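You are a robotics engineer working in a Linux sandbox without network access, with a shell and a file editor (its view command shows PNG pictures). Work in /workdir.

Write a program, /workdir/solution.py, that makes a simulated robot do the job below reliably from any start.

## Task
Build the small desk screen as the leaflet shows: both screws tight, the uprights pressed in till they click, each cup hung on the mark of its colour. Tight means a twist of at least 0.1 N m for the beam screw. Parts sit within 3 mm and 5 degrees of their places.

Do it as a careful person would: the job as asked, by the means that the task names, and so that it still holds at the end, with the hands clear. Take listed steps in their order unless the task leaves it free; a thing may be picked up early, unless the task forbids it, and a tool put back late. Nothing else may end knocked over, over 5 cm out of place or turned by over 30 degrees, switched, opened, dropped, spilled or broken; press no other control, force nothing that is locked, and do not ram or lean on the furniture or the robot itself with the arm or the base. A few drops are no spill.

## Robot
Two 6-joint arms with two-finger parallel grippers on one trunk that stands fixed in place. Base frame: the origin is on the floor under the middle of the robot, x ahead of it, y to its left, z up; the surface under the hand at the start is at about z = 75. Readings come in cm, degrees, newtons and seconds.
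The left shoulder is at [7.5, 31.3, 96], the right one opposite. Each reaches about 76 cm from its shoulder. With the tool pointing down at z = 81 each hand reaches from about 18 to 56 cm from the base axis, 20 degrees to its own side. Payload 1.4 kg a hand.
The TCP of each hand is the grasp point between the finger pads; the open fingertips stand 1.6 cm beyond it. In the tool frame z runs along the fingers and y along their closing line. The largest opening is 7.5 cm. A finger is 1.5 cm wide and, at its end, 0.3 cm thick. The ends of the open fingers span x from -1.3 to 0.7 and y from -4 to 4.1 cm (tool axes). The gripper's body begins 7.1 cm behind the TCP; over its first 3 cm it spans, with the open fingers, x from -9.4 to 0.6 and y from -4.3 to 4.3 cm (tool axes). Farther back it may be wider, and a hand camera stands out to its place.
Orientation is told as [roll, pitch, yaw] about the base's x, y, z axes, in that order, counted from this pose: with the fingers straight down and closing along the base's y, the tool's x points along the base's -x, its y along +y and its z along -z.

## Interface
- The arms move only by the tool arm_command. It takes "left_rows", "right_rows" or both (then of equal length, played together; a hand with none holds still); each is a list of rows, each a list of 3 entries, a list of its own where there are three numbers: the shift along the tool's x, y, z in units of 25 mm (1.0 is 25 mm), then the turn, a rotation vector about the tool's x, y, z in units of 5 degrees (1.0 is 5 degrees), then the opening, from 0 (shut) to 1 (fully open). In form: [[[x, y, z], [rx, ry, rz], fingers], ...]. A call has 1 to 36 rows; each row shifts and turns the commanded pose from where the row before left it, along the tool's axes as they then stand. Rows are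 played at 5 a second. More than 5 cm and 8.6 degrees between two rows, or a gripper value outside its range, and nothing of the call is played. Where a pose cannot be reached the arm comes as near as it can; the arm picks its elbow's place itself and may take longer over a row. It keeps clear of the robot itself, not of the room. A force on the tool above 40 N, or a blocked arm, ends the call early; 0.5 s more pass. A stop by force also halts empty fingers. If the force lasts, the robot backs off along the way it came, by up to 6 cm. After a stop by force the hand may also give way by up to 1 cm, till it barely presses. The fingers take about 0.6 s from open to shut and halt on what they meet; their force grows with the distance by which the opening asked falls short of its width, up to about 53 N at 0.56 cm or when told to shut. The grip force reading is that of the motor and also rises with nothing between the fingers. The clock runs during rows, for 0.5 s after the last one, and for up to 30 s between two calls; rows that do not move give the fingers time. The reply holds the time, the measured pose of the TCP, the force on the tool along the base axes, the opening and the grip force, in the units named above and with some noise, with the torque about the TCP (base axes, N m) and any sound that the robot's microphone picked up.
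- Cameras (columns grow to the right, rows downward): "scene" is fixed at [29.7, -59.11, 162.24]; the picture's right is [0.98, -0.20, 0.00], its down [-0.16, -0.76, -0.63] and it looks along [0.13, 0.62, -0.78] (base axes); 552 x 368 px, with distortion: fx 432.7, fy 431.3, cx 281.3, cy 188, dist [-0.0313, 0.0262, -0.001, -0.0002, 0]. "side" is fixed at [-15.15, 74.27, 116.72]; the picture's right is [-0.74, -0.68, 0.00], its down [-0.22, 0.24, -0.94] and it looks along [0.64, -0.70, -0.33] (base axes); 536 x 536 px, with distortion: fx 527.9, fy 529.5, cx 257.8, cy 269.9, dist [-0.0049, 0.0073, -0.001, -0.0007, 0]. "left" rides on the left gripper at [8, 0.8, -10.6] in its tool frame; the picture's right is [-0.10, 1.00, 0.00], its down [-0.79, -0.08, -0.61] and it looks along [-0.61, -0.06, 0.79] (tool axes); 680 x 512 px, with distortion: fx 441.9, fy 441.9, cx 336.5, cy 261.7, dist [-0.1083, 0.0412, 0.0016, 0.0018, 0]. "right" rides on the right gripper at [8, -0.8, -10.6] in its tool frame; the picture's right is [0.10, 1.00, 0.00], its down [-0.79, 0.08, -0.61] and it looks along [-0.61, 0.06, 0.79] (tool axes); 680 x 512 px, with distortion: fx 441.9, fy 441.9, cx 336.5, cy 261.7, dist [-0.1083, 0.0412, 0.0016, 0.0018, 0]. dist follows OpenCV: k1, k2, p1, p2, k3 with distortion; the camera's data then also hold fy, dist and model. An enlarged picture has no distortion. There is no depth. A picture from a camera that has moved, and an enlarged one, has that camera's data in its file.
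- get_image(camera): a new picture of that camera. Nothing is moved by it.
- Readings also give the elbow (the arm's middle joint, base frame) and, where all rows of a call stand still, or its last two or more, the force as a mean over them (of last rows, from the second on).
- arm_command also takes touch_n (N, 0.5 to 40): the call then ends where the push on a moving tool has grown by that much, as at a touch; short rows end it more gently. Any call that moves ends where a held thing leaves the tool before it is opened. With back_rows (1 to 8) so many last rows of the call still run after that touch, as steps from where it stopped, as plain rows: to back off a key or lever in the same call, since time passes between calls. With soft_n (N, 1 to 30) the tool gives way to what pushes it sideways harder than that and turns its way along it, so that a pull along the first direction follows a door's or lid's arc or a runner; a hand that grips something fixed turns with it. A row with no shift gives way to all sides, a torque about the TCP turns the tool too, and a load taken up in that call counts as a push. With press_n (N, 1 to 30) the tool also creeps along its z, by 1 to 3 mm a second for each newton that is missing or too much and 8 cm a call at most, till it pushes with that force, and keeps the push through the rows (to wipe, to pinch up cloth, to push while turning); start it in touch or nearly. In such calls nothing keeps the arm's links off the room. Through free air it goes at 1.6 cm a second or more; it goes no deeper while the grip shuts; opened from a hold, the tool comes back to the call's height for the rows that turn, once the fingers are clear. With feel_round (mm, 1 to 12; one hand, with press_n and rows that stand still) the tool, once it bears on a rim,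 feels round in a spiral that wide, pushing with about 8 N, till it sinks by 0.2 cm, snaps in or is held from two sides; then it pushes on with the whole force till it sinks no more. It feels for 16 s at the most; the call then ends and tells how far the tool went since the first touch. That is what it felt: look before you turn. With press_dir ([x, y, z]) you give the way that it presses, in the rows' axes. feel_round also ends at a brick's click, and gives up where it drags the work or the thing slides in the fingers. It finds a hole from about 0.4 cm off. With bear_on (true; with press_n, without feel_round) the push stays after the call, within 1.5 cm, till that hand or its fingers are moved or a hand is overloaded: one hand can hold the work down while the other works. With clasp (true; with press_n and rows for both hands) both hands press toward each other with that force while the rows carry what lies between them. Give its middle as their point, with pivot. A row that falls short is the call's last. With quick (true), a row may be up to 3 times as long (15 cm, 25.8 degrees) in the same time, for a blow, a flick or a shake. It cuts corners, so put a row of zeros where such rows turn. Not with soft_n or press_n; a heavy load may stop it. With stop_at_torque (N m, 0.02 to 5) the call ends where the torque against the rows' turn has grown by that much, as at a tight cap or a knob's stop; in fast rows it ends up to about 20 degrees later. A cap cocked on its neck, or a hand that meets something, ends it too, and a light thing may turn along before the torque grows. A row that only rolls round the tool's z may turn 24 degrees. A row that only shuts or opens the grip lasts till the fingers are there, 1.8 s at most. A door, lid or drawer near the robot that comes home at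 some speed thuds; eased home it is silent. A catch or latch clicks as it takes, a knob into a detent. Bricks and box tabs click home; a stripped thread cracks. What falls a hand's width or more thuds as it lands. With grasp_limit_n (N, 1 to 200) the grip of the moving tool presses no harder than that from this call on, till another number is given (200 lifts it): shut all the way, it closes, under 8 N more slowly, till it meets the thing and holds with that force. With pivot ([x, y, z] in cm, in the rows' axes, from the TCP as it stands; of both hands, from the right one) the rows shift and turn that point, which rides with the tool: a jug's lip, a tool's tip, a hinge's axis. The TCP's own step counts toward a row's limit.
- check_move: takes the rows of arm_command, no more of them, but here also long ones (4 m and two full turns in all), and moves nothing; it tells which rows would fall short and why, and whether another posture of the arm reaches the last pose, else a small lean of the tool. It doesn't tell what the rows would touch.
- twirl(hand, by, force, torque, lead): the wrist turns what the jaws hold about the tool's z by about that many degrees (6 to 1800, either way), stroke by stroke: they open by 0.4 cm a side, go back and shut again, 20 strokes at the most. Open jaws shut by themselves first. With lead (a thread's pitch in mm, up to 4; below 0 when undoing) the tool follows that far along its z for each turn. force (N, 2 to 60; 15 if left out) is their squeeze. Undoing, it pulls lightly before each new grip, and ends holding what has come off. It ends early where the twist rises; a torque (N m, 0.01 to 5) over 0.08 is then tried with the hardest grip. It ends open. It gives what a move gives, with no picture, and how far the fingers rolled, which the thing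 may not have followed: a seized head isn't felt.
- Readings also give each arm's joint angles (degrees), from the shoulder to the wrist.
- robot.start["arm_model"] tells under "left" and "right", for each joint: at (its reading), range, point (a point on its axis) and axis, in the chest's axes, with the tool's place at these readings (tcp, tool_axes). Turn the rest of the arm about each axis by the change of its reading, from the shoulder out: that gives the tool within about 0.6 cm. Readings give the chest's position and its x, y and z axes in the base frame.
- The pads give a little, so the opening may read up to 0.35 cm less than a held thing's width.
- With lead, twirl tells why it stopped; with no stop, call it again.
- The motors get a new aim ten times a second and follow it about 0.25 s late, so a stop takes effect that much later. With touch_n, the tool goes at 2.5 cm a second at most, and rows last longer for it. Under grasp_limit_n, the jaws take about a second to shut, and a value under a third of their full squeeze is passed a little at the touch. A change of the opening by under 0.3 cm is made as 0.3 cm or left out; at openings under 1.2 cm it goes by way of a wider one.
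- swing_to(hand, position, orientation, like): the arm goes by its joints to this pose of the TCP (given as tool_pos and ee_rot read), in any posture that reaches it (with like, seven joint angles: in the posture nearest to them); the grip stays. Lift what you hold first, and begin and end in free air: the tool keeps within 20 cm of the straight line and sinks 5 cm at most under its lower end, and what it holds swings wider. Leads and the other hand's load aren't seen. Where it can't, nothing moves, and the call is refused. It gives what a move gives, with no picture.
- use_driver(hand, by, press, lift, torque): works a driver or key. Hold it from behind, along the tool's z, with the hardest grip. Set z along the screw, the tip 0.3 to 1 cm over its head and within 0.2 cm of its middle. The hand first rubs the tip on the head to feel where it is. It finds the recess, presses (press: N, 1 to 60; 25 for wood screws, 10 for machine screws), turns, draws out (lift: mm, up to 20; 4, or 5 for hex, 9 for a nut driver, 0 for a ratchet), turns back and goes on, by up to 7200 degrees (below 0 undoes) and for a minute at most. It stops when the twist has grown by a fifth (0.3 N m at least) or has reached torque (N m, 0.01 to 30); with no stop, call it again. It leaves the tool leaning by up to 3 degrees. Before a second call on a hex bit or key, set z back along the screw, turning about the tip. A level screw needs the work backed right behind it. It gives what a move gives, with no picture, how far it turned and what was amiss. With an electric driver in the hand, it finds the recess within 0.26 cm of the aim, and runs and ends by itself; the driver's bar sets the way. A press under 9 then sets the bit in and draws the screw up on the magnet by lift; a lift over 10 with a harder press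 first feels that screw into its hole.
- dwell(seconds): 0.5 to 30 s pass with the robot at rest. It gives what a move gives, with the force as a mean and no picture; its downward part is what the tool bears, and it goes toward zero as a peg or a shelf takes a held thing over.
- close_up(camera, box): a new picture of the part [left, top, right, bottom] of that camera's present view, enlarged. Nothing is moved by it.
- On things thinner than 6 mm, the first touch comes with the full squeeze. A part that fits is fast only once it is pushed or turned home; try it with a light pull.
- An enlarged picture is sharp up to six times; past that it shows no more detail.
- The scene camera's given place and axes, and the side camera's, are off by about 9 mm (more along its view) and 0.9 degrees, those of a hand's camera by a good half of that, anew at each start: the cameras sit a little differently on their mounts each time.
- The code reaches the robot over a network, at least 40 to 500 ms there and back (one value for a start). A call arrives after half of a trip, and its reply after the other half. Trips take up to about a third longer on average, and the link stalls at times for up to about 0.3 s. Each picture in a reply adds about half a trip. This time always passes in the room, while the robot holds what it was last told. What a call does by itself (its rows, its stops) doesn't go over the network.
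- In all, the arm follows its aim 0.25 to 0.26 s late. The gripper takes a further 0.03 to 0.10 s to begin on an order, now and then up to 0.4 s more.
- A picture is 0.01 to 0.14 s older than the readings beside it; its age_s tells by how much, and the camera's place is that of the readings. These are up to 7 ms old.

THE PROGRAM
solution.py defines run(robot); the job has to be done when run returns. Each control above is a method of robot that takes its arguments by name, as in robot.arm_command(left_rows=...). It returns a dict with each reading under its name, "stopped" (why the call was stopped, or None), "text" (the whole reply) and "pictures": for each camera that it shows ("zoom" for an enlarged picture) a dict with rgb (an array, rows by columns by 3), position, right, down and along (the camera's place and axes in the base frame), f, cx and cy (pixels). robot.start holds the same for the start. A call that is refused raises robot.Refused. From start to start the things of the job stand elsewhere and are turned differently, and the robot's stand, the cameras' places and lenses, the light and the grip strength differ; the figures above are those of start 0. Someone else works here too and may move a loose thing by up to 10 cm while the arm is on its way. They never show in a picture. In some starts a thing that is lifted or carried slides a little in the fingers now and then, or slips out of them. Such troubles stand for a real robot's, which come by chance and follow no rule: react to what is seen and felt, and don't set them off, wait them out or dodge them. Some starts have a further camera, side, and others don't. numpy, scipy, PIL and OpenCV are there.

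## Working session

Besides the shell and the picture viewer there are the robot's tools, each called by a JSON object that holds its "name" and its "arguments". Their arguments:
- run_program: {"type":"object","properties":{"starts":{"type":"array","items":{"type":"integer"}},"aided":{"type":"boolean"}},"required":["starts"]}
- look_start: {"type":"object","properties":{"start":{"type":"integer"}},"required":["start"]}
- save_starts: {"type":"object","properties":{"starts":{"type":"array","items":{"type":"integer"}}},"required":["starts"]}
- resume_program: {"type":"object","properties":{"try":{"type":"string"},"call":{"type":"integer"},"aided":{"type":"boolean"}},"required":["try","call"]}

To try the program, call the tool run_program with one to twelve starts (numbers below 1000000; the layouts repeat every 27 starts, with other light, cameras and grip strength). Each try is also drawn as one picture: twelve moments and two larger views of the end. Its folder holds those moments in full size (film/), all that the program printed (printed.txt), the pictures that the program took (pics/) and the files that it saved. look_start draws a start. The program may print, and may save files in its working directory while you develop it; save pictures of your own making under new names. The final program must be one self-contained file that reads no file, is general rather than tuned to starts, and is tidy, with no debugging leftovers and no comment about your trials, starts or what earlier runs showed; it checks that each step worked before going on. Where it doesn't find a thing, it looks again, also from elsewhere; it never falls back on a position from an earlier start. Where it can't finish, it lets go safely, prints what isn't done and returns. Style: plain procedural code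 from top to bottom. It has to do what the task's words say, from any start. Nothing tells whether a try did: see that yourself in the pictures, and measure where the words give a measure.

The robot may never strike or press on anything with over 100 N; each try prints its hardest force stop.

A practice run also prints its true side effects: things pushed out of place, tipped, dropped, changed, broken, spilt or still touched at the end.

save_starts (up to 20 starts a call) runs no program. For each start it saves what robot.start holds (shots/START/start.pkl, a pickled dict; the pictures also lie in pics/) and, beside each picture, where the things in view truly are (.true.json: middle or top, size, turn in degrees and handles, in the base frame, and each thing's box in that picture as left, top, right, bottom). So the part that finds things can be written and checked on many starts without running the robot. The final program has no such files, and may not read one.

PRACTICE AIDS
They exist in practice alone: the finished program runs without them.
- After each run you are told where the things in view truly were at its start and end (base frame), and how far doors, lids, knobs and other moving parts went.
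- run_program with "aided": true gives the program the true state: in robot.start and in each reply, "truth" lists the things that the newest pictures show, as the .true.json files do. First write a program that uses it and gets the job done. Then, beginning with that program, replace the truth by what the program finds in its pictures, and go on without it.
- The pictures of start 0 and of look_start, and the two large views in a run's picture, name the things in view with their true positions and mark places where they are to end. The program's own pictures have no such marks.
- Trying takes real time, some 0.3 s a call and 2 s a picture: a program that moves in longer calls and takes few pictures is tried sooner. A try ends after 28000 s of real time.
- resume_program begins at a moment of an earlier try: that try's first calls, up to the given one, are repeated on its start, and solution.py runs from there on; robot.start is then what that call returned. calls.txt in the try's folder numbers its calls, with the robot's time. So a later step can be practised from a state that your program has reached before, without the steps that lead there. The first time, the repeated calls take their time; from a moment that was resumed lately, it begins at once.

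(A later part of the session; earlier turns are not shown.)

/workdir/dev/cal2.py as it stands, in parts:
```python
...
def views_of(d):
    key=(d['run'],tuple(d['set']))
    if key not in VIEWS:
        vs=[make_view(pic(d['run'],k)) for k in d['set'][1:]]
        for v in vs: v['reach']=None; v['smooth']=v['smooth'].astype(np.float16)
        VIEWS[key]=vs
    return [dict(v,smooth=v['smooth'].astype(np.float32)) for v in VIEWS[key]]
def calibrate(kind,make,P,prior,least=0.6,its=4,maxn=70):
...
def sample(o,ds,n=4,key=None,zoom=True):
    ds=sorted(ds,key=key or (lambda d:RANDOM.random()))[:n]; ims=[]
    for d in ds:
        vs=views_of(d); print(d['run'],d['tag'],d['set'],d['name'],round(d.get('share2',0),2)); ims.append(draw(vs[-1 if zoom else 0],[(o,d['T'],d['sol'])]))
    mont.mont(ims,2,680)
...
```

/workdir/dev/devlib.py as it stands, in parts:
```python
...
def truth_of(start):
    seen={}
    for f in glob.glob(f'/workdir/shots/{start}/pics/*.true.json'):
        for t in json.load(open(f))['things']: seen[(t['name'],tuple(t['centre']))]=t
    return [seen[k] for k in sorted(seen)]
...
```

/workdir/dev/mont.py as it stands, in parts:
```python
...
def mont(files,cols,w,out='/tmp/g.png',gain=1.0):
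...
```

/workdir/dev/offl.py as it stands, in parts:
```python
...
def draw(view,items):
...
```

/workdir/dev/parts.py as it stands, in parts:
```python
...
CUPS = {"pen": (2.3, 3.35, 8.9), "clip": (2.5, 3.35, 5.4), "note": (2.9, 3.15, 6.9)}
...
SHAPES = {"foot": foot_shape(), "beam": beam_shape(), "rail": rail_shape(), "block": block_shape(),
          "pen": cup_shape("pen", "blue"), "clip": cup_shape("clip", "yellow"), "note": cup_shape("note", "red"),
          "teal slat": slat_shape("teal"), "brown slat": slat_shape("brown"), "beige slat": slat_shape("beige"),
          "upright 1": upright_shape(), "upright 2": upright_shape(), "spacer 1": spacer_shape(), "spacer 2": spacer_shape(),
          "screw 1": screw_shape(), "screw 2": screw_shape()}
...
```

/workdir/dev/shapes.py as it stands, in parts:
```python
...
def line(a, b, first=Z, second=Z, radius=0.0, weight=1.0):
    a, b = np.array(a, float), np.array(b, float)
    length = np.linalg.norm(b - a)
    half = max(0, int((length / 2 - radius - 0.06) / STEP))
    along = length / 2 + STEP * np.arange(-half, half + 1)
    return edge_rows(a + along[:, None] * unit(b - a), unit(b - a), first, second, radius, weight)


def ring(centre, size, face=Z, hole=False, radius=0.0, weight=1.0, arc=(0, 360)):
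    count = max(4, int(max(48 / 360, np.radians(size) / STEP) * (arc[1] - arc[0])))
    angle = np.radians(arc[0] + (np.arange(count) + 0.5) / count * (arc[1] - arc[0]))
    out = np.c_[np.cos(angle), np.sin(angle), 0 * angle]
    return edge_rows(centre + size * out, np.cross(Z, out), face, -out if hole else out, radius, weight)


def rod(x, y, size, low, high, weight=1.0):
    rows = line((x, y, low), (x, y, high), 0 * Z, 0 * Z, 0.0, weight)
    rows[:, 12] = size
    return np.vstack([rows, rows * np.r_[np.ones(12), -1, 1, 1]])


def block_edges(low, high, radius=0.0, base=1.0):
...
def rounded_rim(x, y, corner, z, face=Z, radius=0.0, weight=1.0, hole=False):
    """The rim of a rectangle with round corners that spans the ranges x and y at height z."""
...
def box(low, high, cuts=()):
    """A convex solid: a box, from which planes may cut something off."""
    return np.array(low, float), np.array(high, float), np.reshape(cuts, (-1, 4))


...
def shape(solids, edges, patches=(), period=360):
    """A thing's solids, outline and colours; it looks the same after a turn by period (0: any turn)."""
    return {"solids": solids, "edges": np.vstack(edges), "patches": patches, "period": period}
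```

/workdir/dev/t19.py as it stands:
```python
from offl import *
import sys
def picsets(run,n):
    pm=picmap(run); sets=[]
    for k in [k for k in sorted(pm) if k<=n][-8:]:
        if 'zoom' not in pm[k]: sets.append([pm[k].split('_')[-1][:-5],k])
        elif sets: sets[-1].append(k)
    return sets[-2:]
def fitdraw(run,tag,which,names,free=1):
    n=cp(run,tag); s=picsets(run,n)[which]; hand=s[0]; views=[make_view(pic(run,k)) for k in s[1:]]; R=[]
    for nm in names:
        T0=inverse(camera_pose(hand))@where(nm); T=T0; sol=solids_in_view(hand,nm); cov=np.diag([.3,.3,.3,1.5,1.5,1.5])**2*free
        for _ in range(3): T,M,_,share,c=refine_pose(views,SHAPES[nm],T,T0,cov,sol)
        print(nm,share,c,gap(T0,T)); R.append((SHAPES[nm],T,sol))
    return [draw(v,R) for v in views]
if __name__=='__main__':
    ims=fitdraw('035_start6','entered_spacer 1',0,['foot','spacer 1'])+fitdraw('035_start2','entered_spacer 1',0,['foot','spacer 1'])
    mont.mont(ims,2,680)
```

View /tmp/g.png

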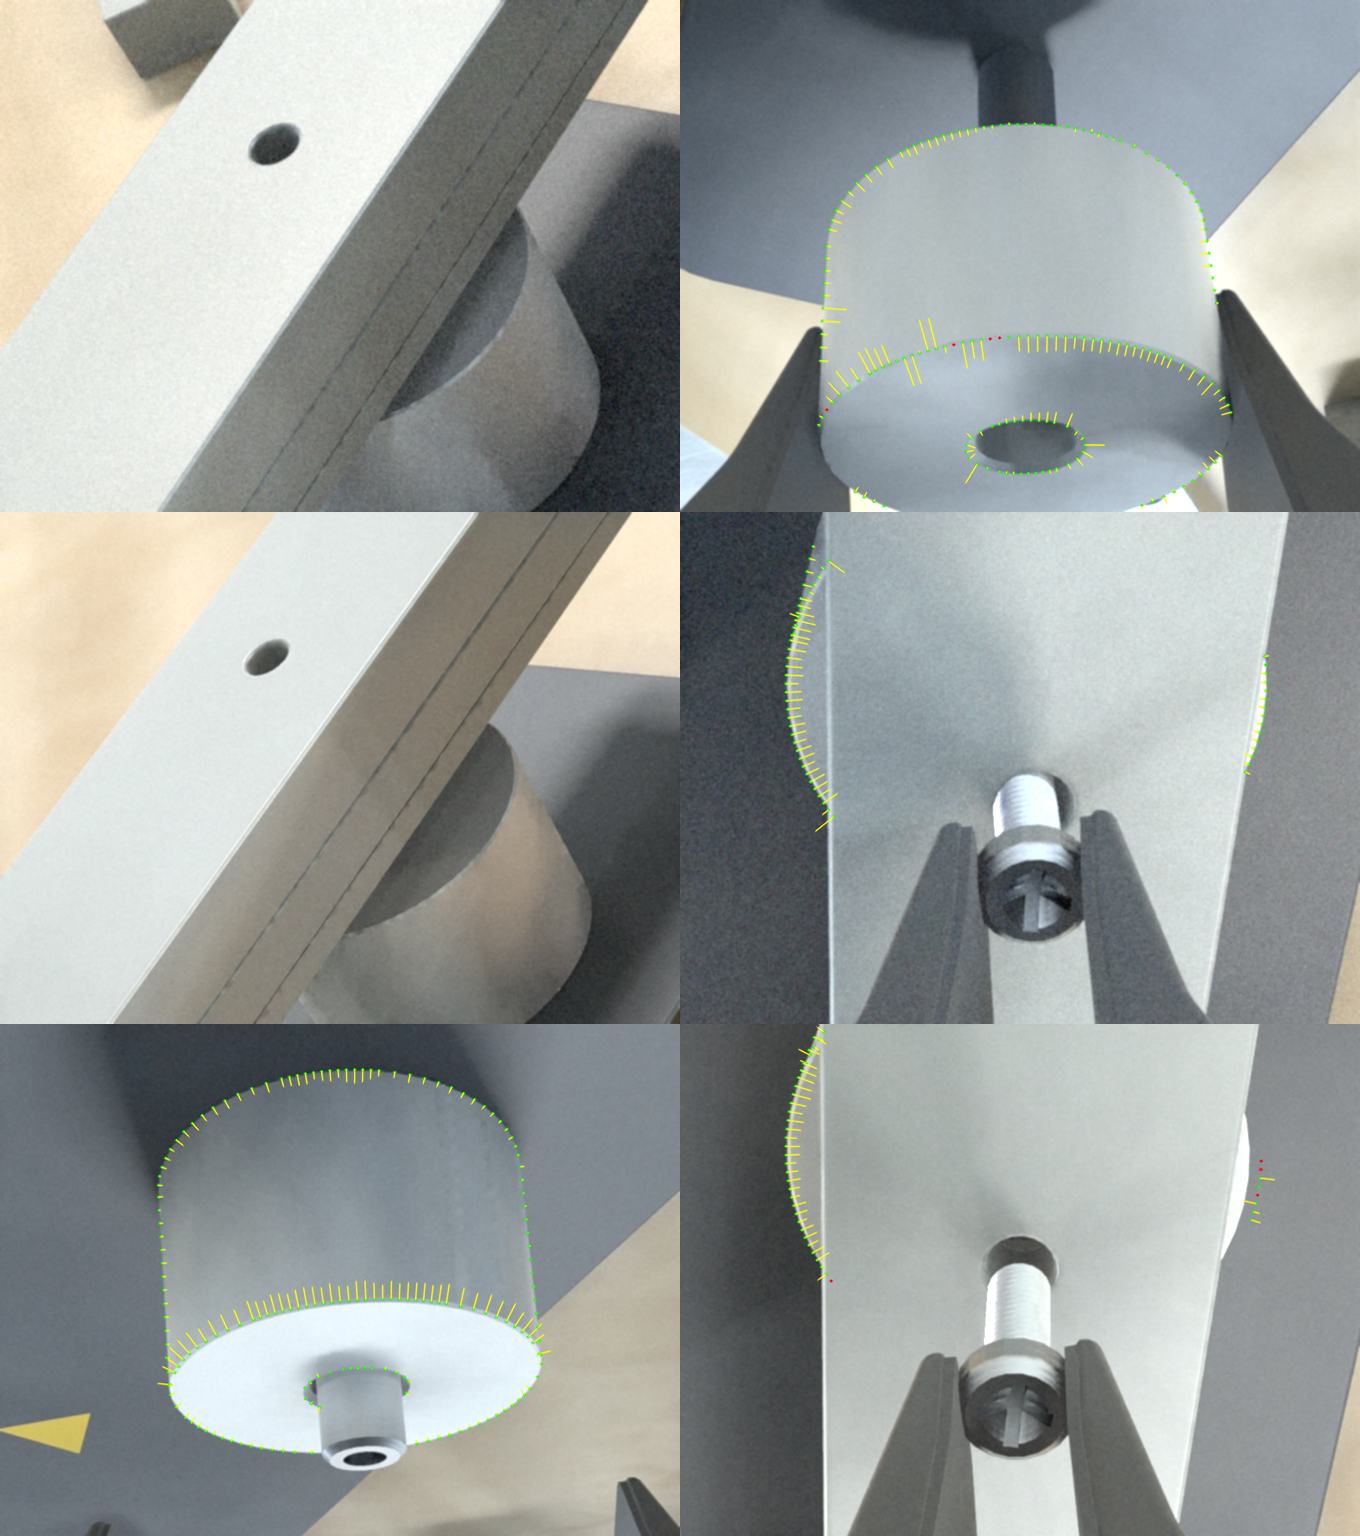

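```bash
cd /workdir/dev; python3 -c "
import devlib
seen=set()
for st in (0,1,2):
  for t in devlib.truth_of(st):
    k=(t['name'],tuple(t['size']))
    if k not in seen: seen.add(k); print(k)
"; cat > cal4.py <<'E'
from cal2 import *
def foot(L,W,C,r,T,tb,ty,ta,S,sr,st,sc,sh):
    mark=[(-tb,ty,T),(tb,ty,T),(0,ta,T)]
    edges=[rounded_rim((-L,L),(-W,W),C,T,Z,r),rounded_rim((-L,L),(-W,W),C,0,-Z,r,0.3)]
    edges+=[line(mark[i],mark[i-1]) for i in range(3)]
    for x in (-S,S): edges+=[rod(x,0,sr,0.8,4.6,0.5),ring((x,0,st),sr,radius=sc),ring((x,0,st),sh,hole=True)]
    return shape(SHAPES['foot']['solids'],edges,[])
o,ds=calibrate('foot',foot,dict(L=17,W=5.04,C=1.57,r=0.2,T=0.8,tb=1.36,ty=-2.64,ta=-4.6,S=10,sr=0.6,st=4.8,sc=0.15,sh=0.27),dict(S=0.002,T=0.01,C=0.2,r=0.1,tb=.15,ty=.15,ta=.15,sc=0.1),its=5)
sample(o,ds,4,zoom=False)
def beam(L,W,H,r,P,S,hp,hs):
    holes=[ring((s*x,0,H),size,hole=True) for s in (-1,1) for x,size in ((P,hp),(S,hs))]
    return shape(SHAPES['beam']['solids'],[block_edges((-L,-W,0),(L,W,H),r,0.4)]+holes,[])
calibrate('beam',beam,dict(L=19,W=2,H=2.4,r=0.025,P=17.2,S=10,hp=0.705,hs=0.34),dict(S=0.002,W=0.01))
def slat(L,W,H,r):
    return shape(SHAPES['teal slat']['solids'],[block_edges((-L,-W,0),(L,W,H),r,0.6)],[])
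calibrate('slat',slat,dict(L=16.68,W=0.6,H=4.4,r=0.11),dict(L=0.01,r=0.1))
E
python3 cal4.py
```

```text
('beam screw', (1.1, 1.1, 2.4))
('clip cup', (5.0, 6.7, 5.4))
('felt slat', (33.4, 1.2, 4.4))
('grooved upright', (2.8, 2.1, 17.1))
('note cup', (5.8, 6.3, 6.9))
('pen cup', (4.6, 6.7, 8.9))
('round spacer', (5.2, 5.2, 3.0))
('screen foot', (34.0, 10.0, 4.8))
('short beam', (38.0, 4.0, 2.4))
('slat rest', (20.0, 11.0, 2.0))
('top rail', (38.0, 2.2, 1.4))
foot 70 share 0.908 rms 0.326
foot 70 share 0.911 rms 0.307
foot 70 share 0.913 rms 0.3
foot 70 share 0.916 rms 0.3
foot 70 share 0.918 rms 0.298
{'L': (17.0, 16.989, 0.01), 'W': (5.04, 5.009, 0.005), 'C': (1.57, 1.559, 0.014), 'r': (0.2, 0.139, 0.014), 'T': (0.8, 0.808, 0.007), 'tb': (1.36, 1.296, 0.01), 'ty': (-2.64, -2.69, 0.006), 'ta': (-4.6, -4.629, 0.013), 'S': (10.0, 10.0, 0.002), 'sr': (0.6, 0.597, 0.003), 'st': (4.8, 4.782, 0.009), 'sc': (0.15, 0.162, 0.013), 'sh': (0.27, 0.289, 0.003)}
035_start2 haul ['right', 215] foot 0.92
032_start0 entered_upright 2 ['right', 1393, 1394] foot 0.99
035_start2 done_spacer 2 ['left', 522, 523] foot 0.8
035_start2 entered_spacer 1 ['right', 435, 436] foot 0.83
beam 70 share 0.955 rms 0.318
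beam 70 share 0.956 rms 0.313
beam 70 share 0.955 rms 0.311
beam 70 share 0.955 rms 0.311
{'L': (19.0, 18.992, 0.015), 'W': (2.0, 2.0, 0.003), 'H': (2.4, 2.403, 0.009), 'r': (0.025, 0.024, 0.011), 'P': (17.2, 17.196, 0.013), 'S': (10.0, 10.0, 0.002), 'hp': (0.705, 0.718, 0.004), 'hs': (0.34, 0.343, 0.003)}
slat 70 share 0.942 rms 0.274
slat 70 share 0.946 rms 0.257
slat 70 share 0.945 rms 0.247
slat 70 share 0.945 rms 0.242
{'L': (16.68, 16.679, 0.01), 'W': (0.6, 0.598, 0.005), 'H': (4.4, 4.371, 0.021), 'r': (0.11, 0.067, 0.022)}
```

View /tmp/g.png

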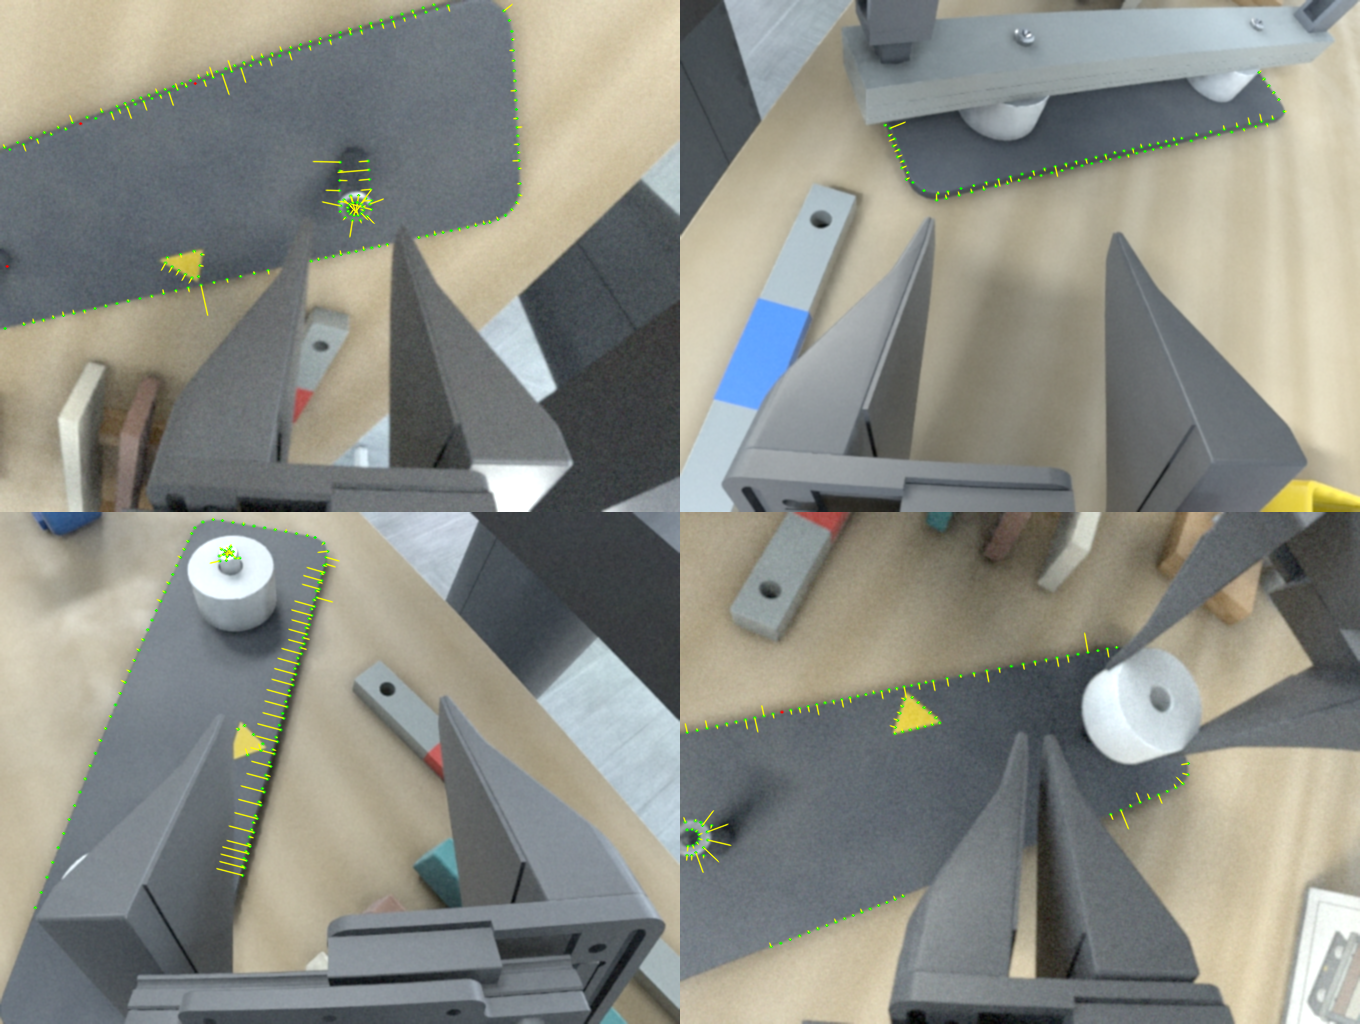

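```bash
cd /workdir/dev; cat > cal5.py <<'E'
from cal2 import *
def upright(A,B,F,web,base,P,top,pin,pr,pt,fr,r):
    b,peg=((-A,-B,0),(A,B,base)),((-P,-P,-1.8),(P,P,0))
    fl=[((-A,-B,base),(A,-F,14)),((-A,F,base),(A,B,14))]
    edges=np.vstack([block_edges(*k,r) for k in fl+[b,peg]])
    edges=[edges[edges[:,2]<13.87],rod(0,0,pin,14.3,15.15),ring((0,0,pt),pin,radius=pr)]
    for a,c in product((-1,1),repeat=2):
        edges.append(line((a*web,c*F,0.8),(a*web,c*F,14),a*X,-c*Y,weight=0.5))
        edges.append(line((-1.39,a*(B+F)/2+c*(B-F)/2,top),(1.39,a*(B+F)/2+c*(B-F)/2,top),Z,c*Y,fr))
    return shape(SHAPES['upright 1']['solids'],edges,[])
o,ds=calibrate('upright',upright,dict(A=1.39,B=1.025,F=0.645,web=0.38,base=0.75,P=0.65,top=14.2,pin=0.405,pr=0.2,pt=15.3,fr=0.16,r=0.03),dict(pt=0.01,A=0.02),its=5)
sample(o,ds,6,key=lambda d:-d['count'])
E
python3 cal5.py
```

```text
upright 43 share 0.889 rms 0.438
upright 43 share 0.902 rms 0.407
upright 43 share 0.905 rms 0.397
upright 43 share 0.909 rms 0.393
upright 43 share 0.913 rms 0.388
{'A': (1.39, 1.39, 0.004), 'B': (1.025, 1.051, 0.003), 'F': (0.645, 0.656, 0.002), 'web': (0.38, 0.372, 0.009), 'base': (0.75, 0.708, 0.006), 'P': (0.65, 0.674, 0.004), 'top': (14.2, 14.174, 0.023), 'pin': (0.405, 0.403, 0.005), 'pr': (0.2, 0.19, 0.035), 'pt': (15.3, 15.299, 0.01), 'fr': (0.16, 0.127, 0.025), 'r': (0.03, 0.009, 0.006)}
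035_start5 entered_upright 2 ['left', 1197, 1198] upright 2 0.96
035_start5 entered_upright 1 ['left', 1123, 1124] upright 1 0.96
032_start0 fetched_upright 2 ['left', 1354, 1355] upright 2 0.95
032_start0 entered_upright 2 ['left', 1391, 1392] upright 2 0.95
035_start1 entered_upright 1 ['left', 1209, 1210] upright 1 0.96
035_start2 entered_upright 1 ['left', 1336, 1337] upright 1 0.95
```

View /tmp/g.png

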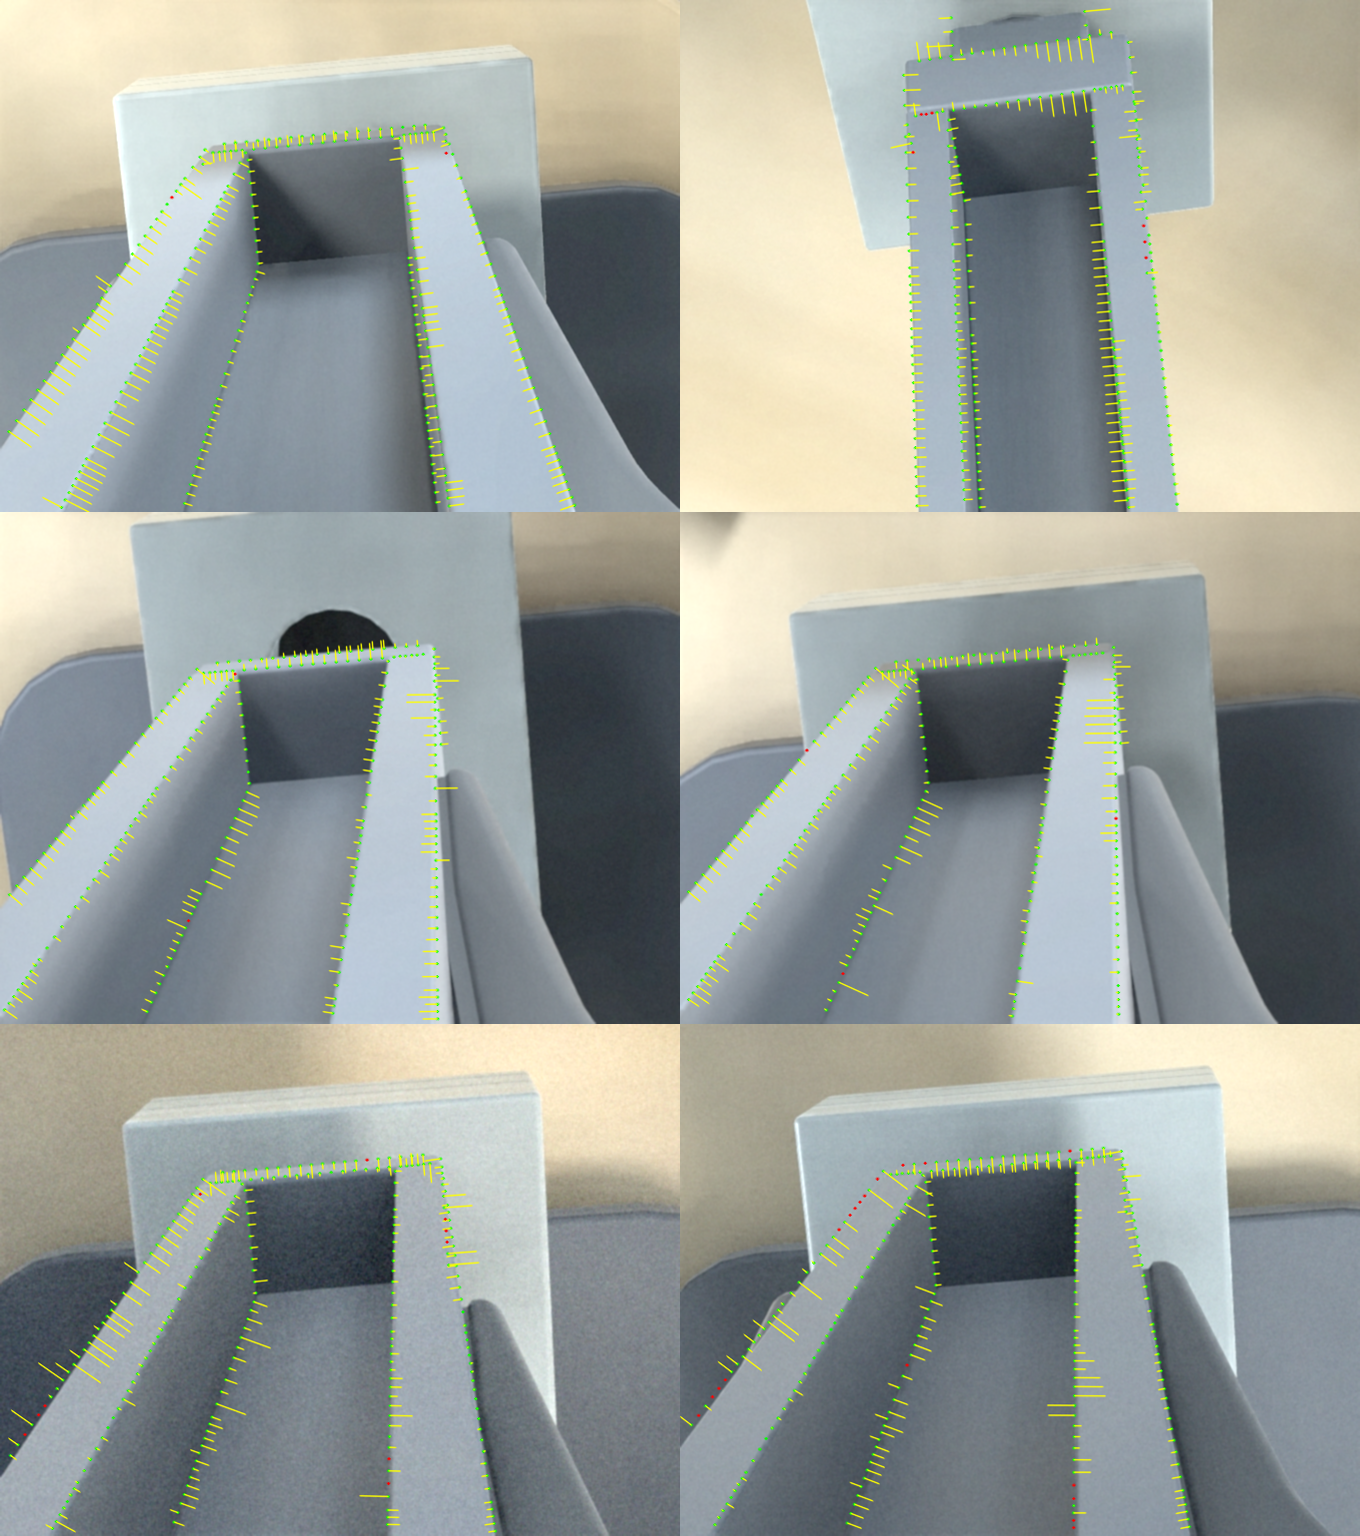

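```bash
cd /workdir/dev; cat > cal6.py <<'E'
from cal2 import *
def screw(R,h,r2,h2,s,L,tr):
    edges=[ring((0,0,h2),r2),ring((0,0,h),R,weight=0.5),ring((0,0,0),R,-Z),rod(0,0,R,0,0.3),rod(0,0,s,-1.95,0),ring((0,0,-L),s,-Z,radius=tr)]
    return shape(SHAPES['screw 1']['solids'],edges,[])
o,ds=calibrate('screw',screw,dict(R=0.55,h=0.29,r2=0.43,h2=0.41,s=0.29,L=2,tr=0.1),dict(R=0.002))
def rail(L,W,H,r,P,hp,M,m):
    edges=[block_edges((-L,-W,0),(L,W,H),r,0.4)]+[ring((x,0,H),hp,hole=True) for x in (-P,P)]
    edges+=[line((x+side,-1.1,H),(x+side,1.1,H)) for x in (-M,0,M) for side in (-m,m)]
    return shape(SHAPES['rail']['solids'],edges,[])
calibrate('rail',rail,dict(L=19,W=1.1,H=1.4,r=0.01,P=17.2,hp=0.466,M=10.5,m=2.2),dict(P=0.003))
ds=[d for d in D if d['name'] in CUPS and d['count']>150]
for d in ds: d['share2']=d['share']
ds=sorted(ds,key=lambda d:-d['count'])[:12]
ims=[]
for d in ds[::2]:
    print(d['run'],d['tag'],d['set'],d['name'],d['share']); ims.append(draw(views_of(d)[-1],[(SHAPES[d['name']],d['T'],d['sol'])]))
mont.mont(ims,2,680)
E
python3 cal6.py
```

```text
screw 14 share 0.958 rms 0.44
screw 14 share 0.964 rms 0.427
screw 14 share 0.963 rms 0.418
screw 14 share 0.965 rms 0.401
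{'R': (0.55, 0.549, 0.002), 'h': (0.29, 0.282, 0.013), 'r2': (0.43, 0.442, 0.004), 'h2': (0.41, 0.414, 0.012), 's': (0.29, 0.307, 0.005), 'L': (2.0, 2.0, 0.06), 'tr': (0.1, 0.1, 0.06)}
rail 32 share 0.942 rms 0.355
rail 32 share 0.95 rms 0.34
rail 32 share 0.956 rms 0.337
rail 32 share 0.955 rms 0.335
{'L': (19.0, 19.008, 0.011), 'W': (1.1, 1.107, 0.004), 'H': (1.4, 1.398, 0.013), 'r': (0.01, 0.04, 0.016), 'P': (17.2, 17.2, 0.003), 'hp': (0.466, 0.479, 0.004), 'M': (10.5, 10.5, 0.009), 'm': (2.2, 2.203, 0.003)}
034_start0 entered_note ['right', 1904, 1905] note 0.8992402102475643
034_start0 done_note ['left', 1922, 1923] note 0.8965989229464694
034_start0 done_clip ['left', 1858, 1859] clip 0.9137755691748175
035_start1 done_beam ['left', 500, 501, 502] pen 0.7390314804314573
034_start0 entered_clip ['left', 1842, 1843] clip 0.8115922284855523
035_start1 done_spacer 1 ['left', 301, 302] pen 0.5649032924348495
```

View /tmp/g.png

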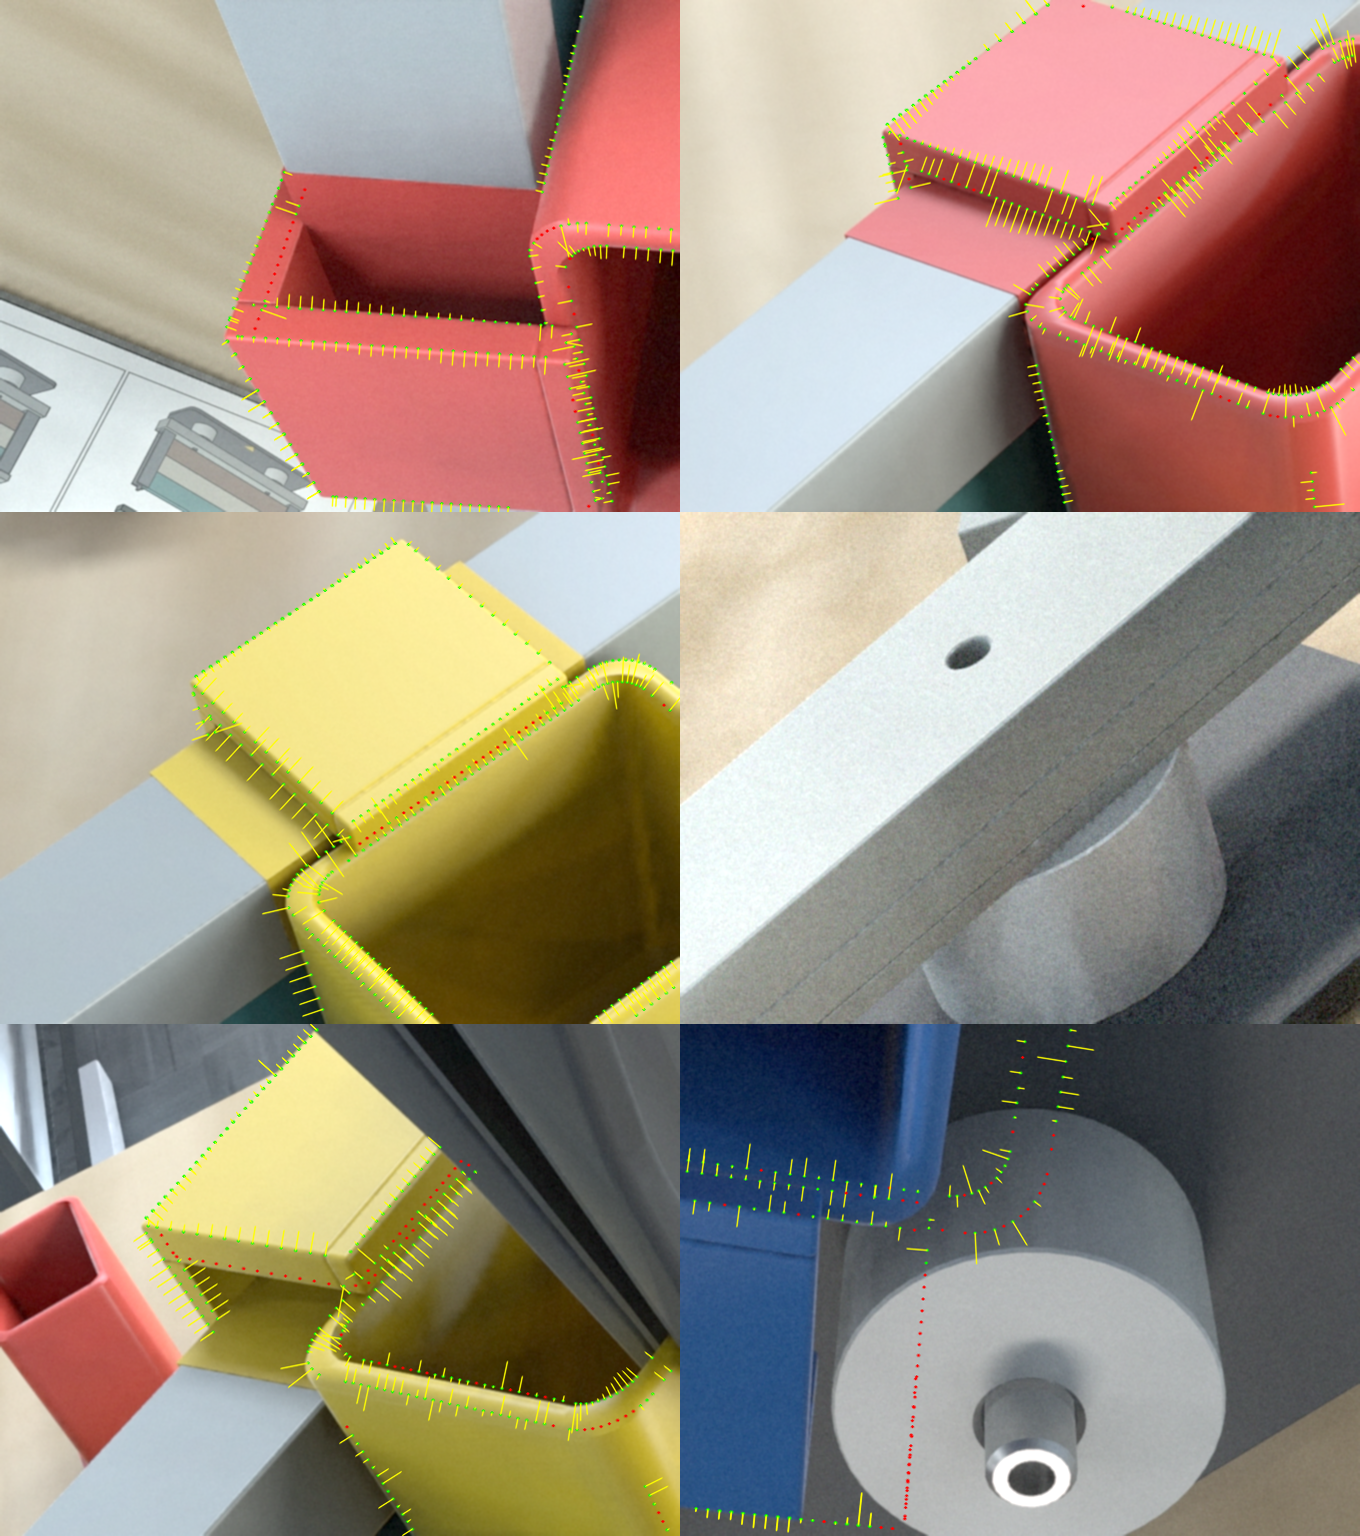

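```bash
cd /workdir/dev; cat > cal7.py <<'E'
import cal2
from cal2 import *
def cup(name,HK,lt,ll,pt,pw,rd,wall,rr,C,Ci,br,bw,bl,bh,bd,pb):
    half,length,top=CUPS[name]; back,rim=length-HK,top-rd
    plate,lip=((-pw,back-pb,top-pt),(pw,length,top)),((-pw,length-lt,top-ll),(pw,length,top))
    bumper=(-bw,back,bl),(bw,back+bd,bh)
    edges=[rounded_rim((-half,half),(-length,back),C,rim,Z,rr),rounded_rim((wall-half,half-wall),(wall-length,back-wall),Ci,rim,Z,rr,0.5,True),rounded_rim((-half,half),(-length,back),C,0,-Z,br,0.4)]
    edges+=[line((s*half,y,0),(s*half,y,top-0.4),s*X,out,C) for s in(-1,1) for y,out in((-length,-Y),(back,Y))]
    for low,high in(plate,lip,bumper):
        rows=block_edges(low,high,0.02)
        seam=(abs(rows[:,1]-length+lt)<0.05)&(rows[:,2]>top-0.1)&(abs(rows[:,3])>0.9)
        edges.append(rows[~seam])
    solids=[box(*plate),box(*lip),box(*bumper),box((0.3-half,0.3-length,0),(half-0.3,back-0.3,0.4))]
    solids+=[box((0.4-half,y,0),(half-0.4,y+0.28,rim-.03)) for y in(-length,back-0.28)]
    solids+=[box((x,0.4-length,0),(x+0.28,back-0.4,rim-.03)) for x in(-half,half-0.28)]
    return shape(solids,edges,[])
P=dict(HK=2.67,lt=0.34,ll=2,pt=0.35,pw=1.5,rd=0.4,wall=0.3,rr=0.1,C=0.57,Ci=0.4,br=0.37,bw=1.15,bl=0.3,bh=1,bd=0.5,pb=0.25)
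ims=[]
for name in CUPS:
    o,ds=calibrate(name,lambda **k:cup(name,**k),P,dict(C=.1,Ci=.05,br=.1,ll=.1),least=0.72,its=5)
    for d in sorted(ds,key=lambda d:-d['count'])[:2]: ims.append(draw(views_of(d)[-1],[(o,d['T'],d['sol'])]))
mont.mont(ims,2,680)
E
python3 cal7.py
```

```text
pen 24 share 0.856 rms 0.458
pen 24 share 0.876 rms 0.43
pen 24 share 0.888 rms 0.416
pen 24 share 0.898 rms 0.407
pen 24 share 0.899 rms 0.402
{'HK': (2.67, 2.685, 0.008), 'lt': (0.34, 0.344, 0.007), 'll': (2.0, 1.904, 0.014), 'pt': (0.35, 0.37, 0.006), 'pw': (1.5, 1.507, 0.003), 'rd': (0.4, 0.391, 0.012), 'wall': (0.3, 0.301, 0.009), 'rr': (0.1, 0.086, 0.022), 'C': (0.57, 0.49, 0.016), 'Ci': (0.4, 0.358, 0.03), 'br': (0.37, 0.308, 0.041), 'bw': (1.15, 1.182, 0.013), 'bl': (0.3, 0.247, 0.026), 'bh': (1.0, 0.934, 0.023), 'bd': (0.5, 0.496, 0.015), 'pb': (0.25, 0.283, 0.008)}
clip 12 share 0.868 rms 0.454
clip 12 share 0.87 rms 0.419
clip 12 share 0.882 rms 0.403
clip 12 share 0.9 rms 0.391
clip 12 share 0.897 rms 0.383
{'HK': (2.67, 2.68, 0.014), 'lt': (0.34, 0.355, 0.019), 'll': (2.0, 2.037, 0.035), 'pt': (0.35, 0.373, 0.008), 'pw': (1.5, 1.504, 0.005), 'rd': (0.4, 0.386, 0.015), 'wall': (0.3, 0.314, 0.013), 'rr': (0.1, 0.079, 0.025), 'C': (0.57, 0.52, 0.025), 'Ci': (0.4, 0.381, 0.036), 'br': (0.37, 0.386, 0.043), 'bw': (1.15, 1.155, 0.052), 'bl': (0.3, 0.298, 0.059), 'bh': (1.0, 0.985, 0.046), 'bd': (0.5, 0.474, 0.025), 'pb': (0.25, 0.291, 0.016)}
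note 11 share 0.859 rms 0.44
note 11 share 0.879 rms 0.391
note 11 share 0.9 rms 0.38
note 11 share 0.899 rms 0.376
note 11 share 0.9 rms 0.364
{'HK': (2.67, 2.667, 0.013), 'lt': (0.34, 0.342, 0.014), 'll': (2.0, 1.902, 0.019), 'pt': (0.35, 0.39, 0.008), 'pw': (1.5, 1.512, 0.009), 'rd': (0.4, 0.428, 0.015), 'wall': (0.3, 0.336, 0.016), 'rr': (0.1, 0.124, 0.031), 'C': (0.57, 0.515, 0.024), 'Ci': (0.4, 0.391, 0.039), 'br': (0.37, 0.292, 0.041), 'bw': (1.15, 1.146, 0.058), 'bl': (0.3, 0.3, 0.06), 'bh': (1.0, 1.003, 0.058), 'bd': (0.5, 0.5, 0.034), 'pb': (0.25, 0.298, 0.014)}
```

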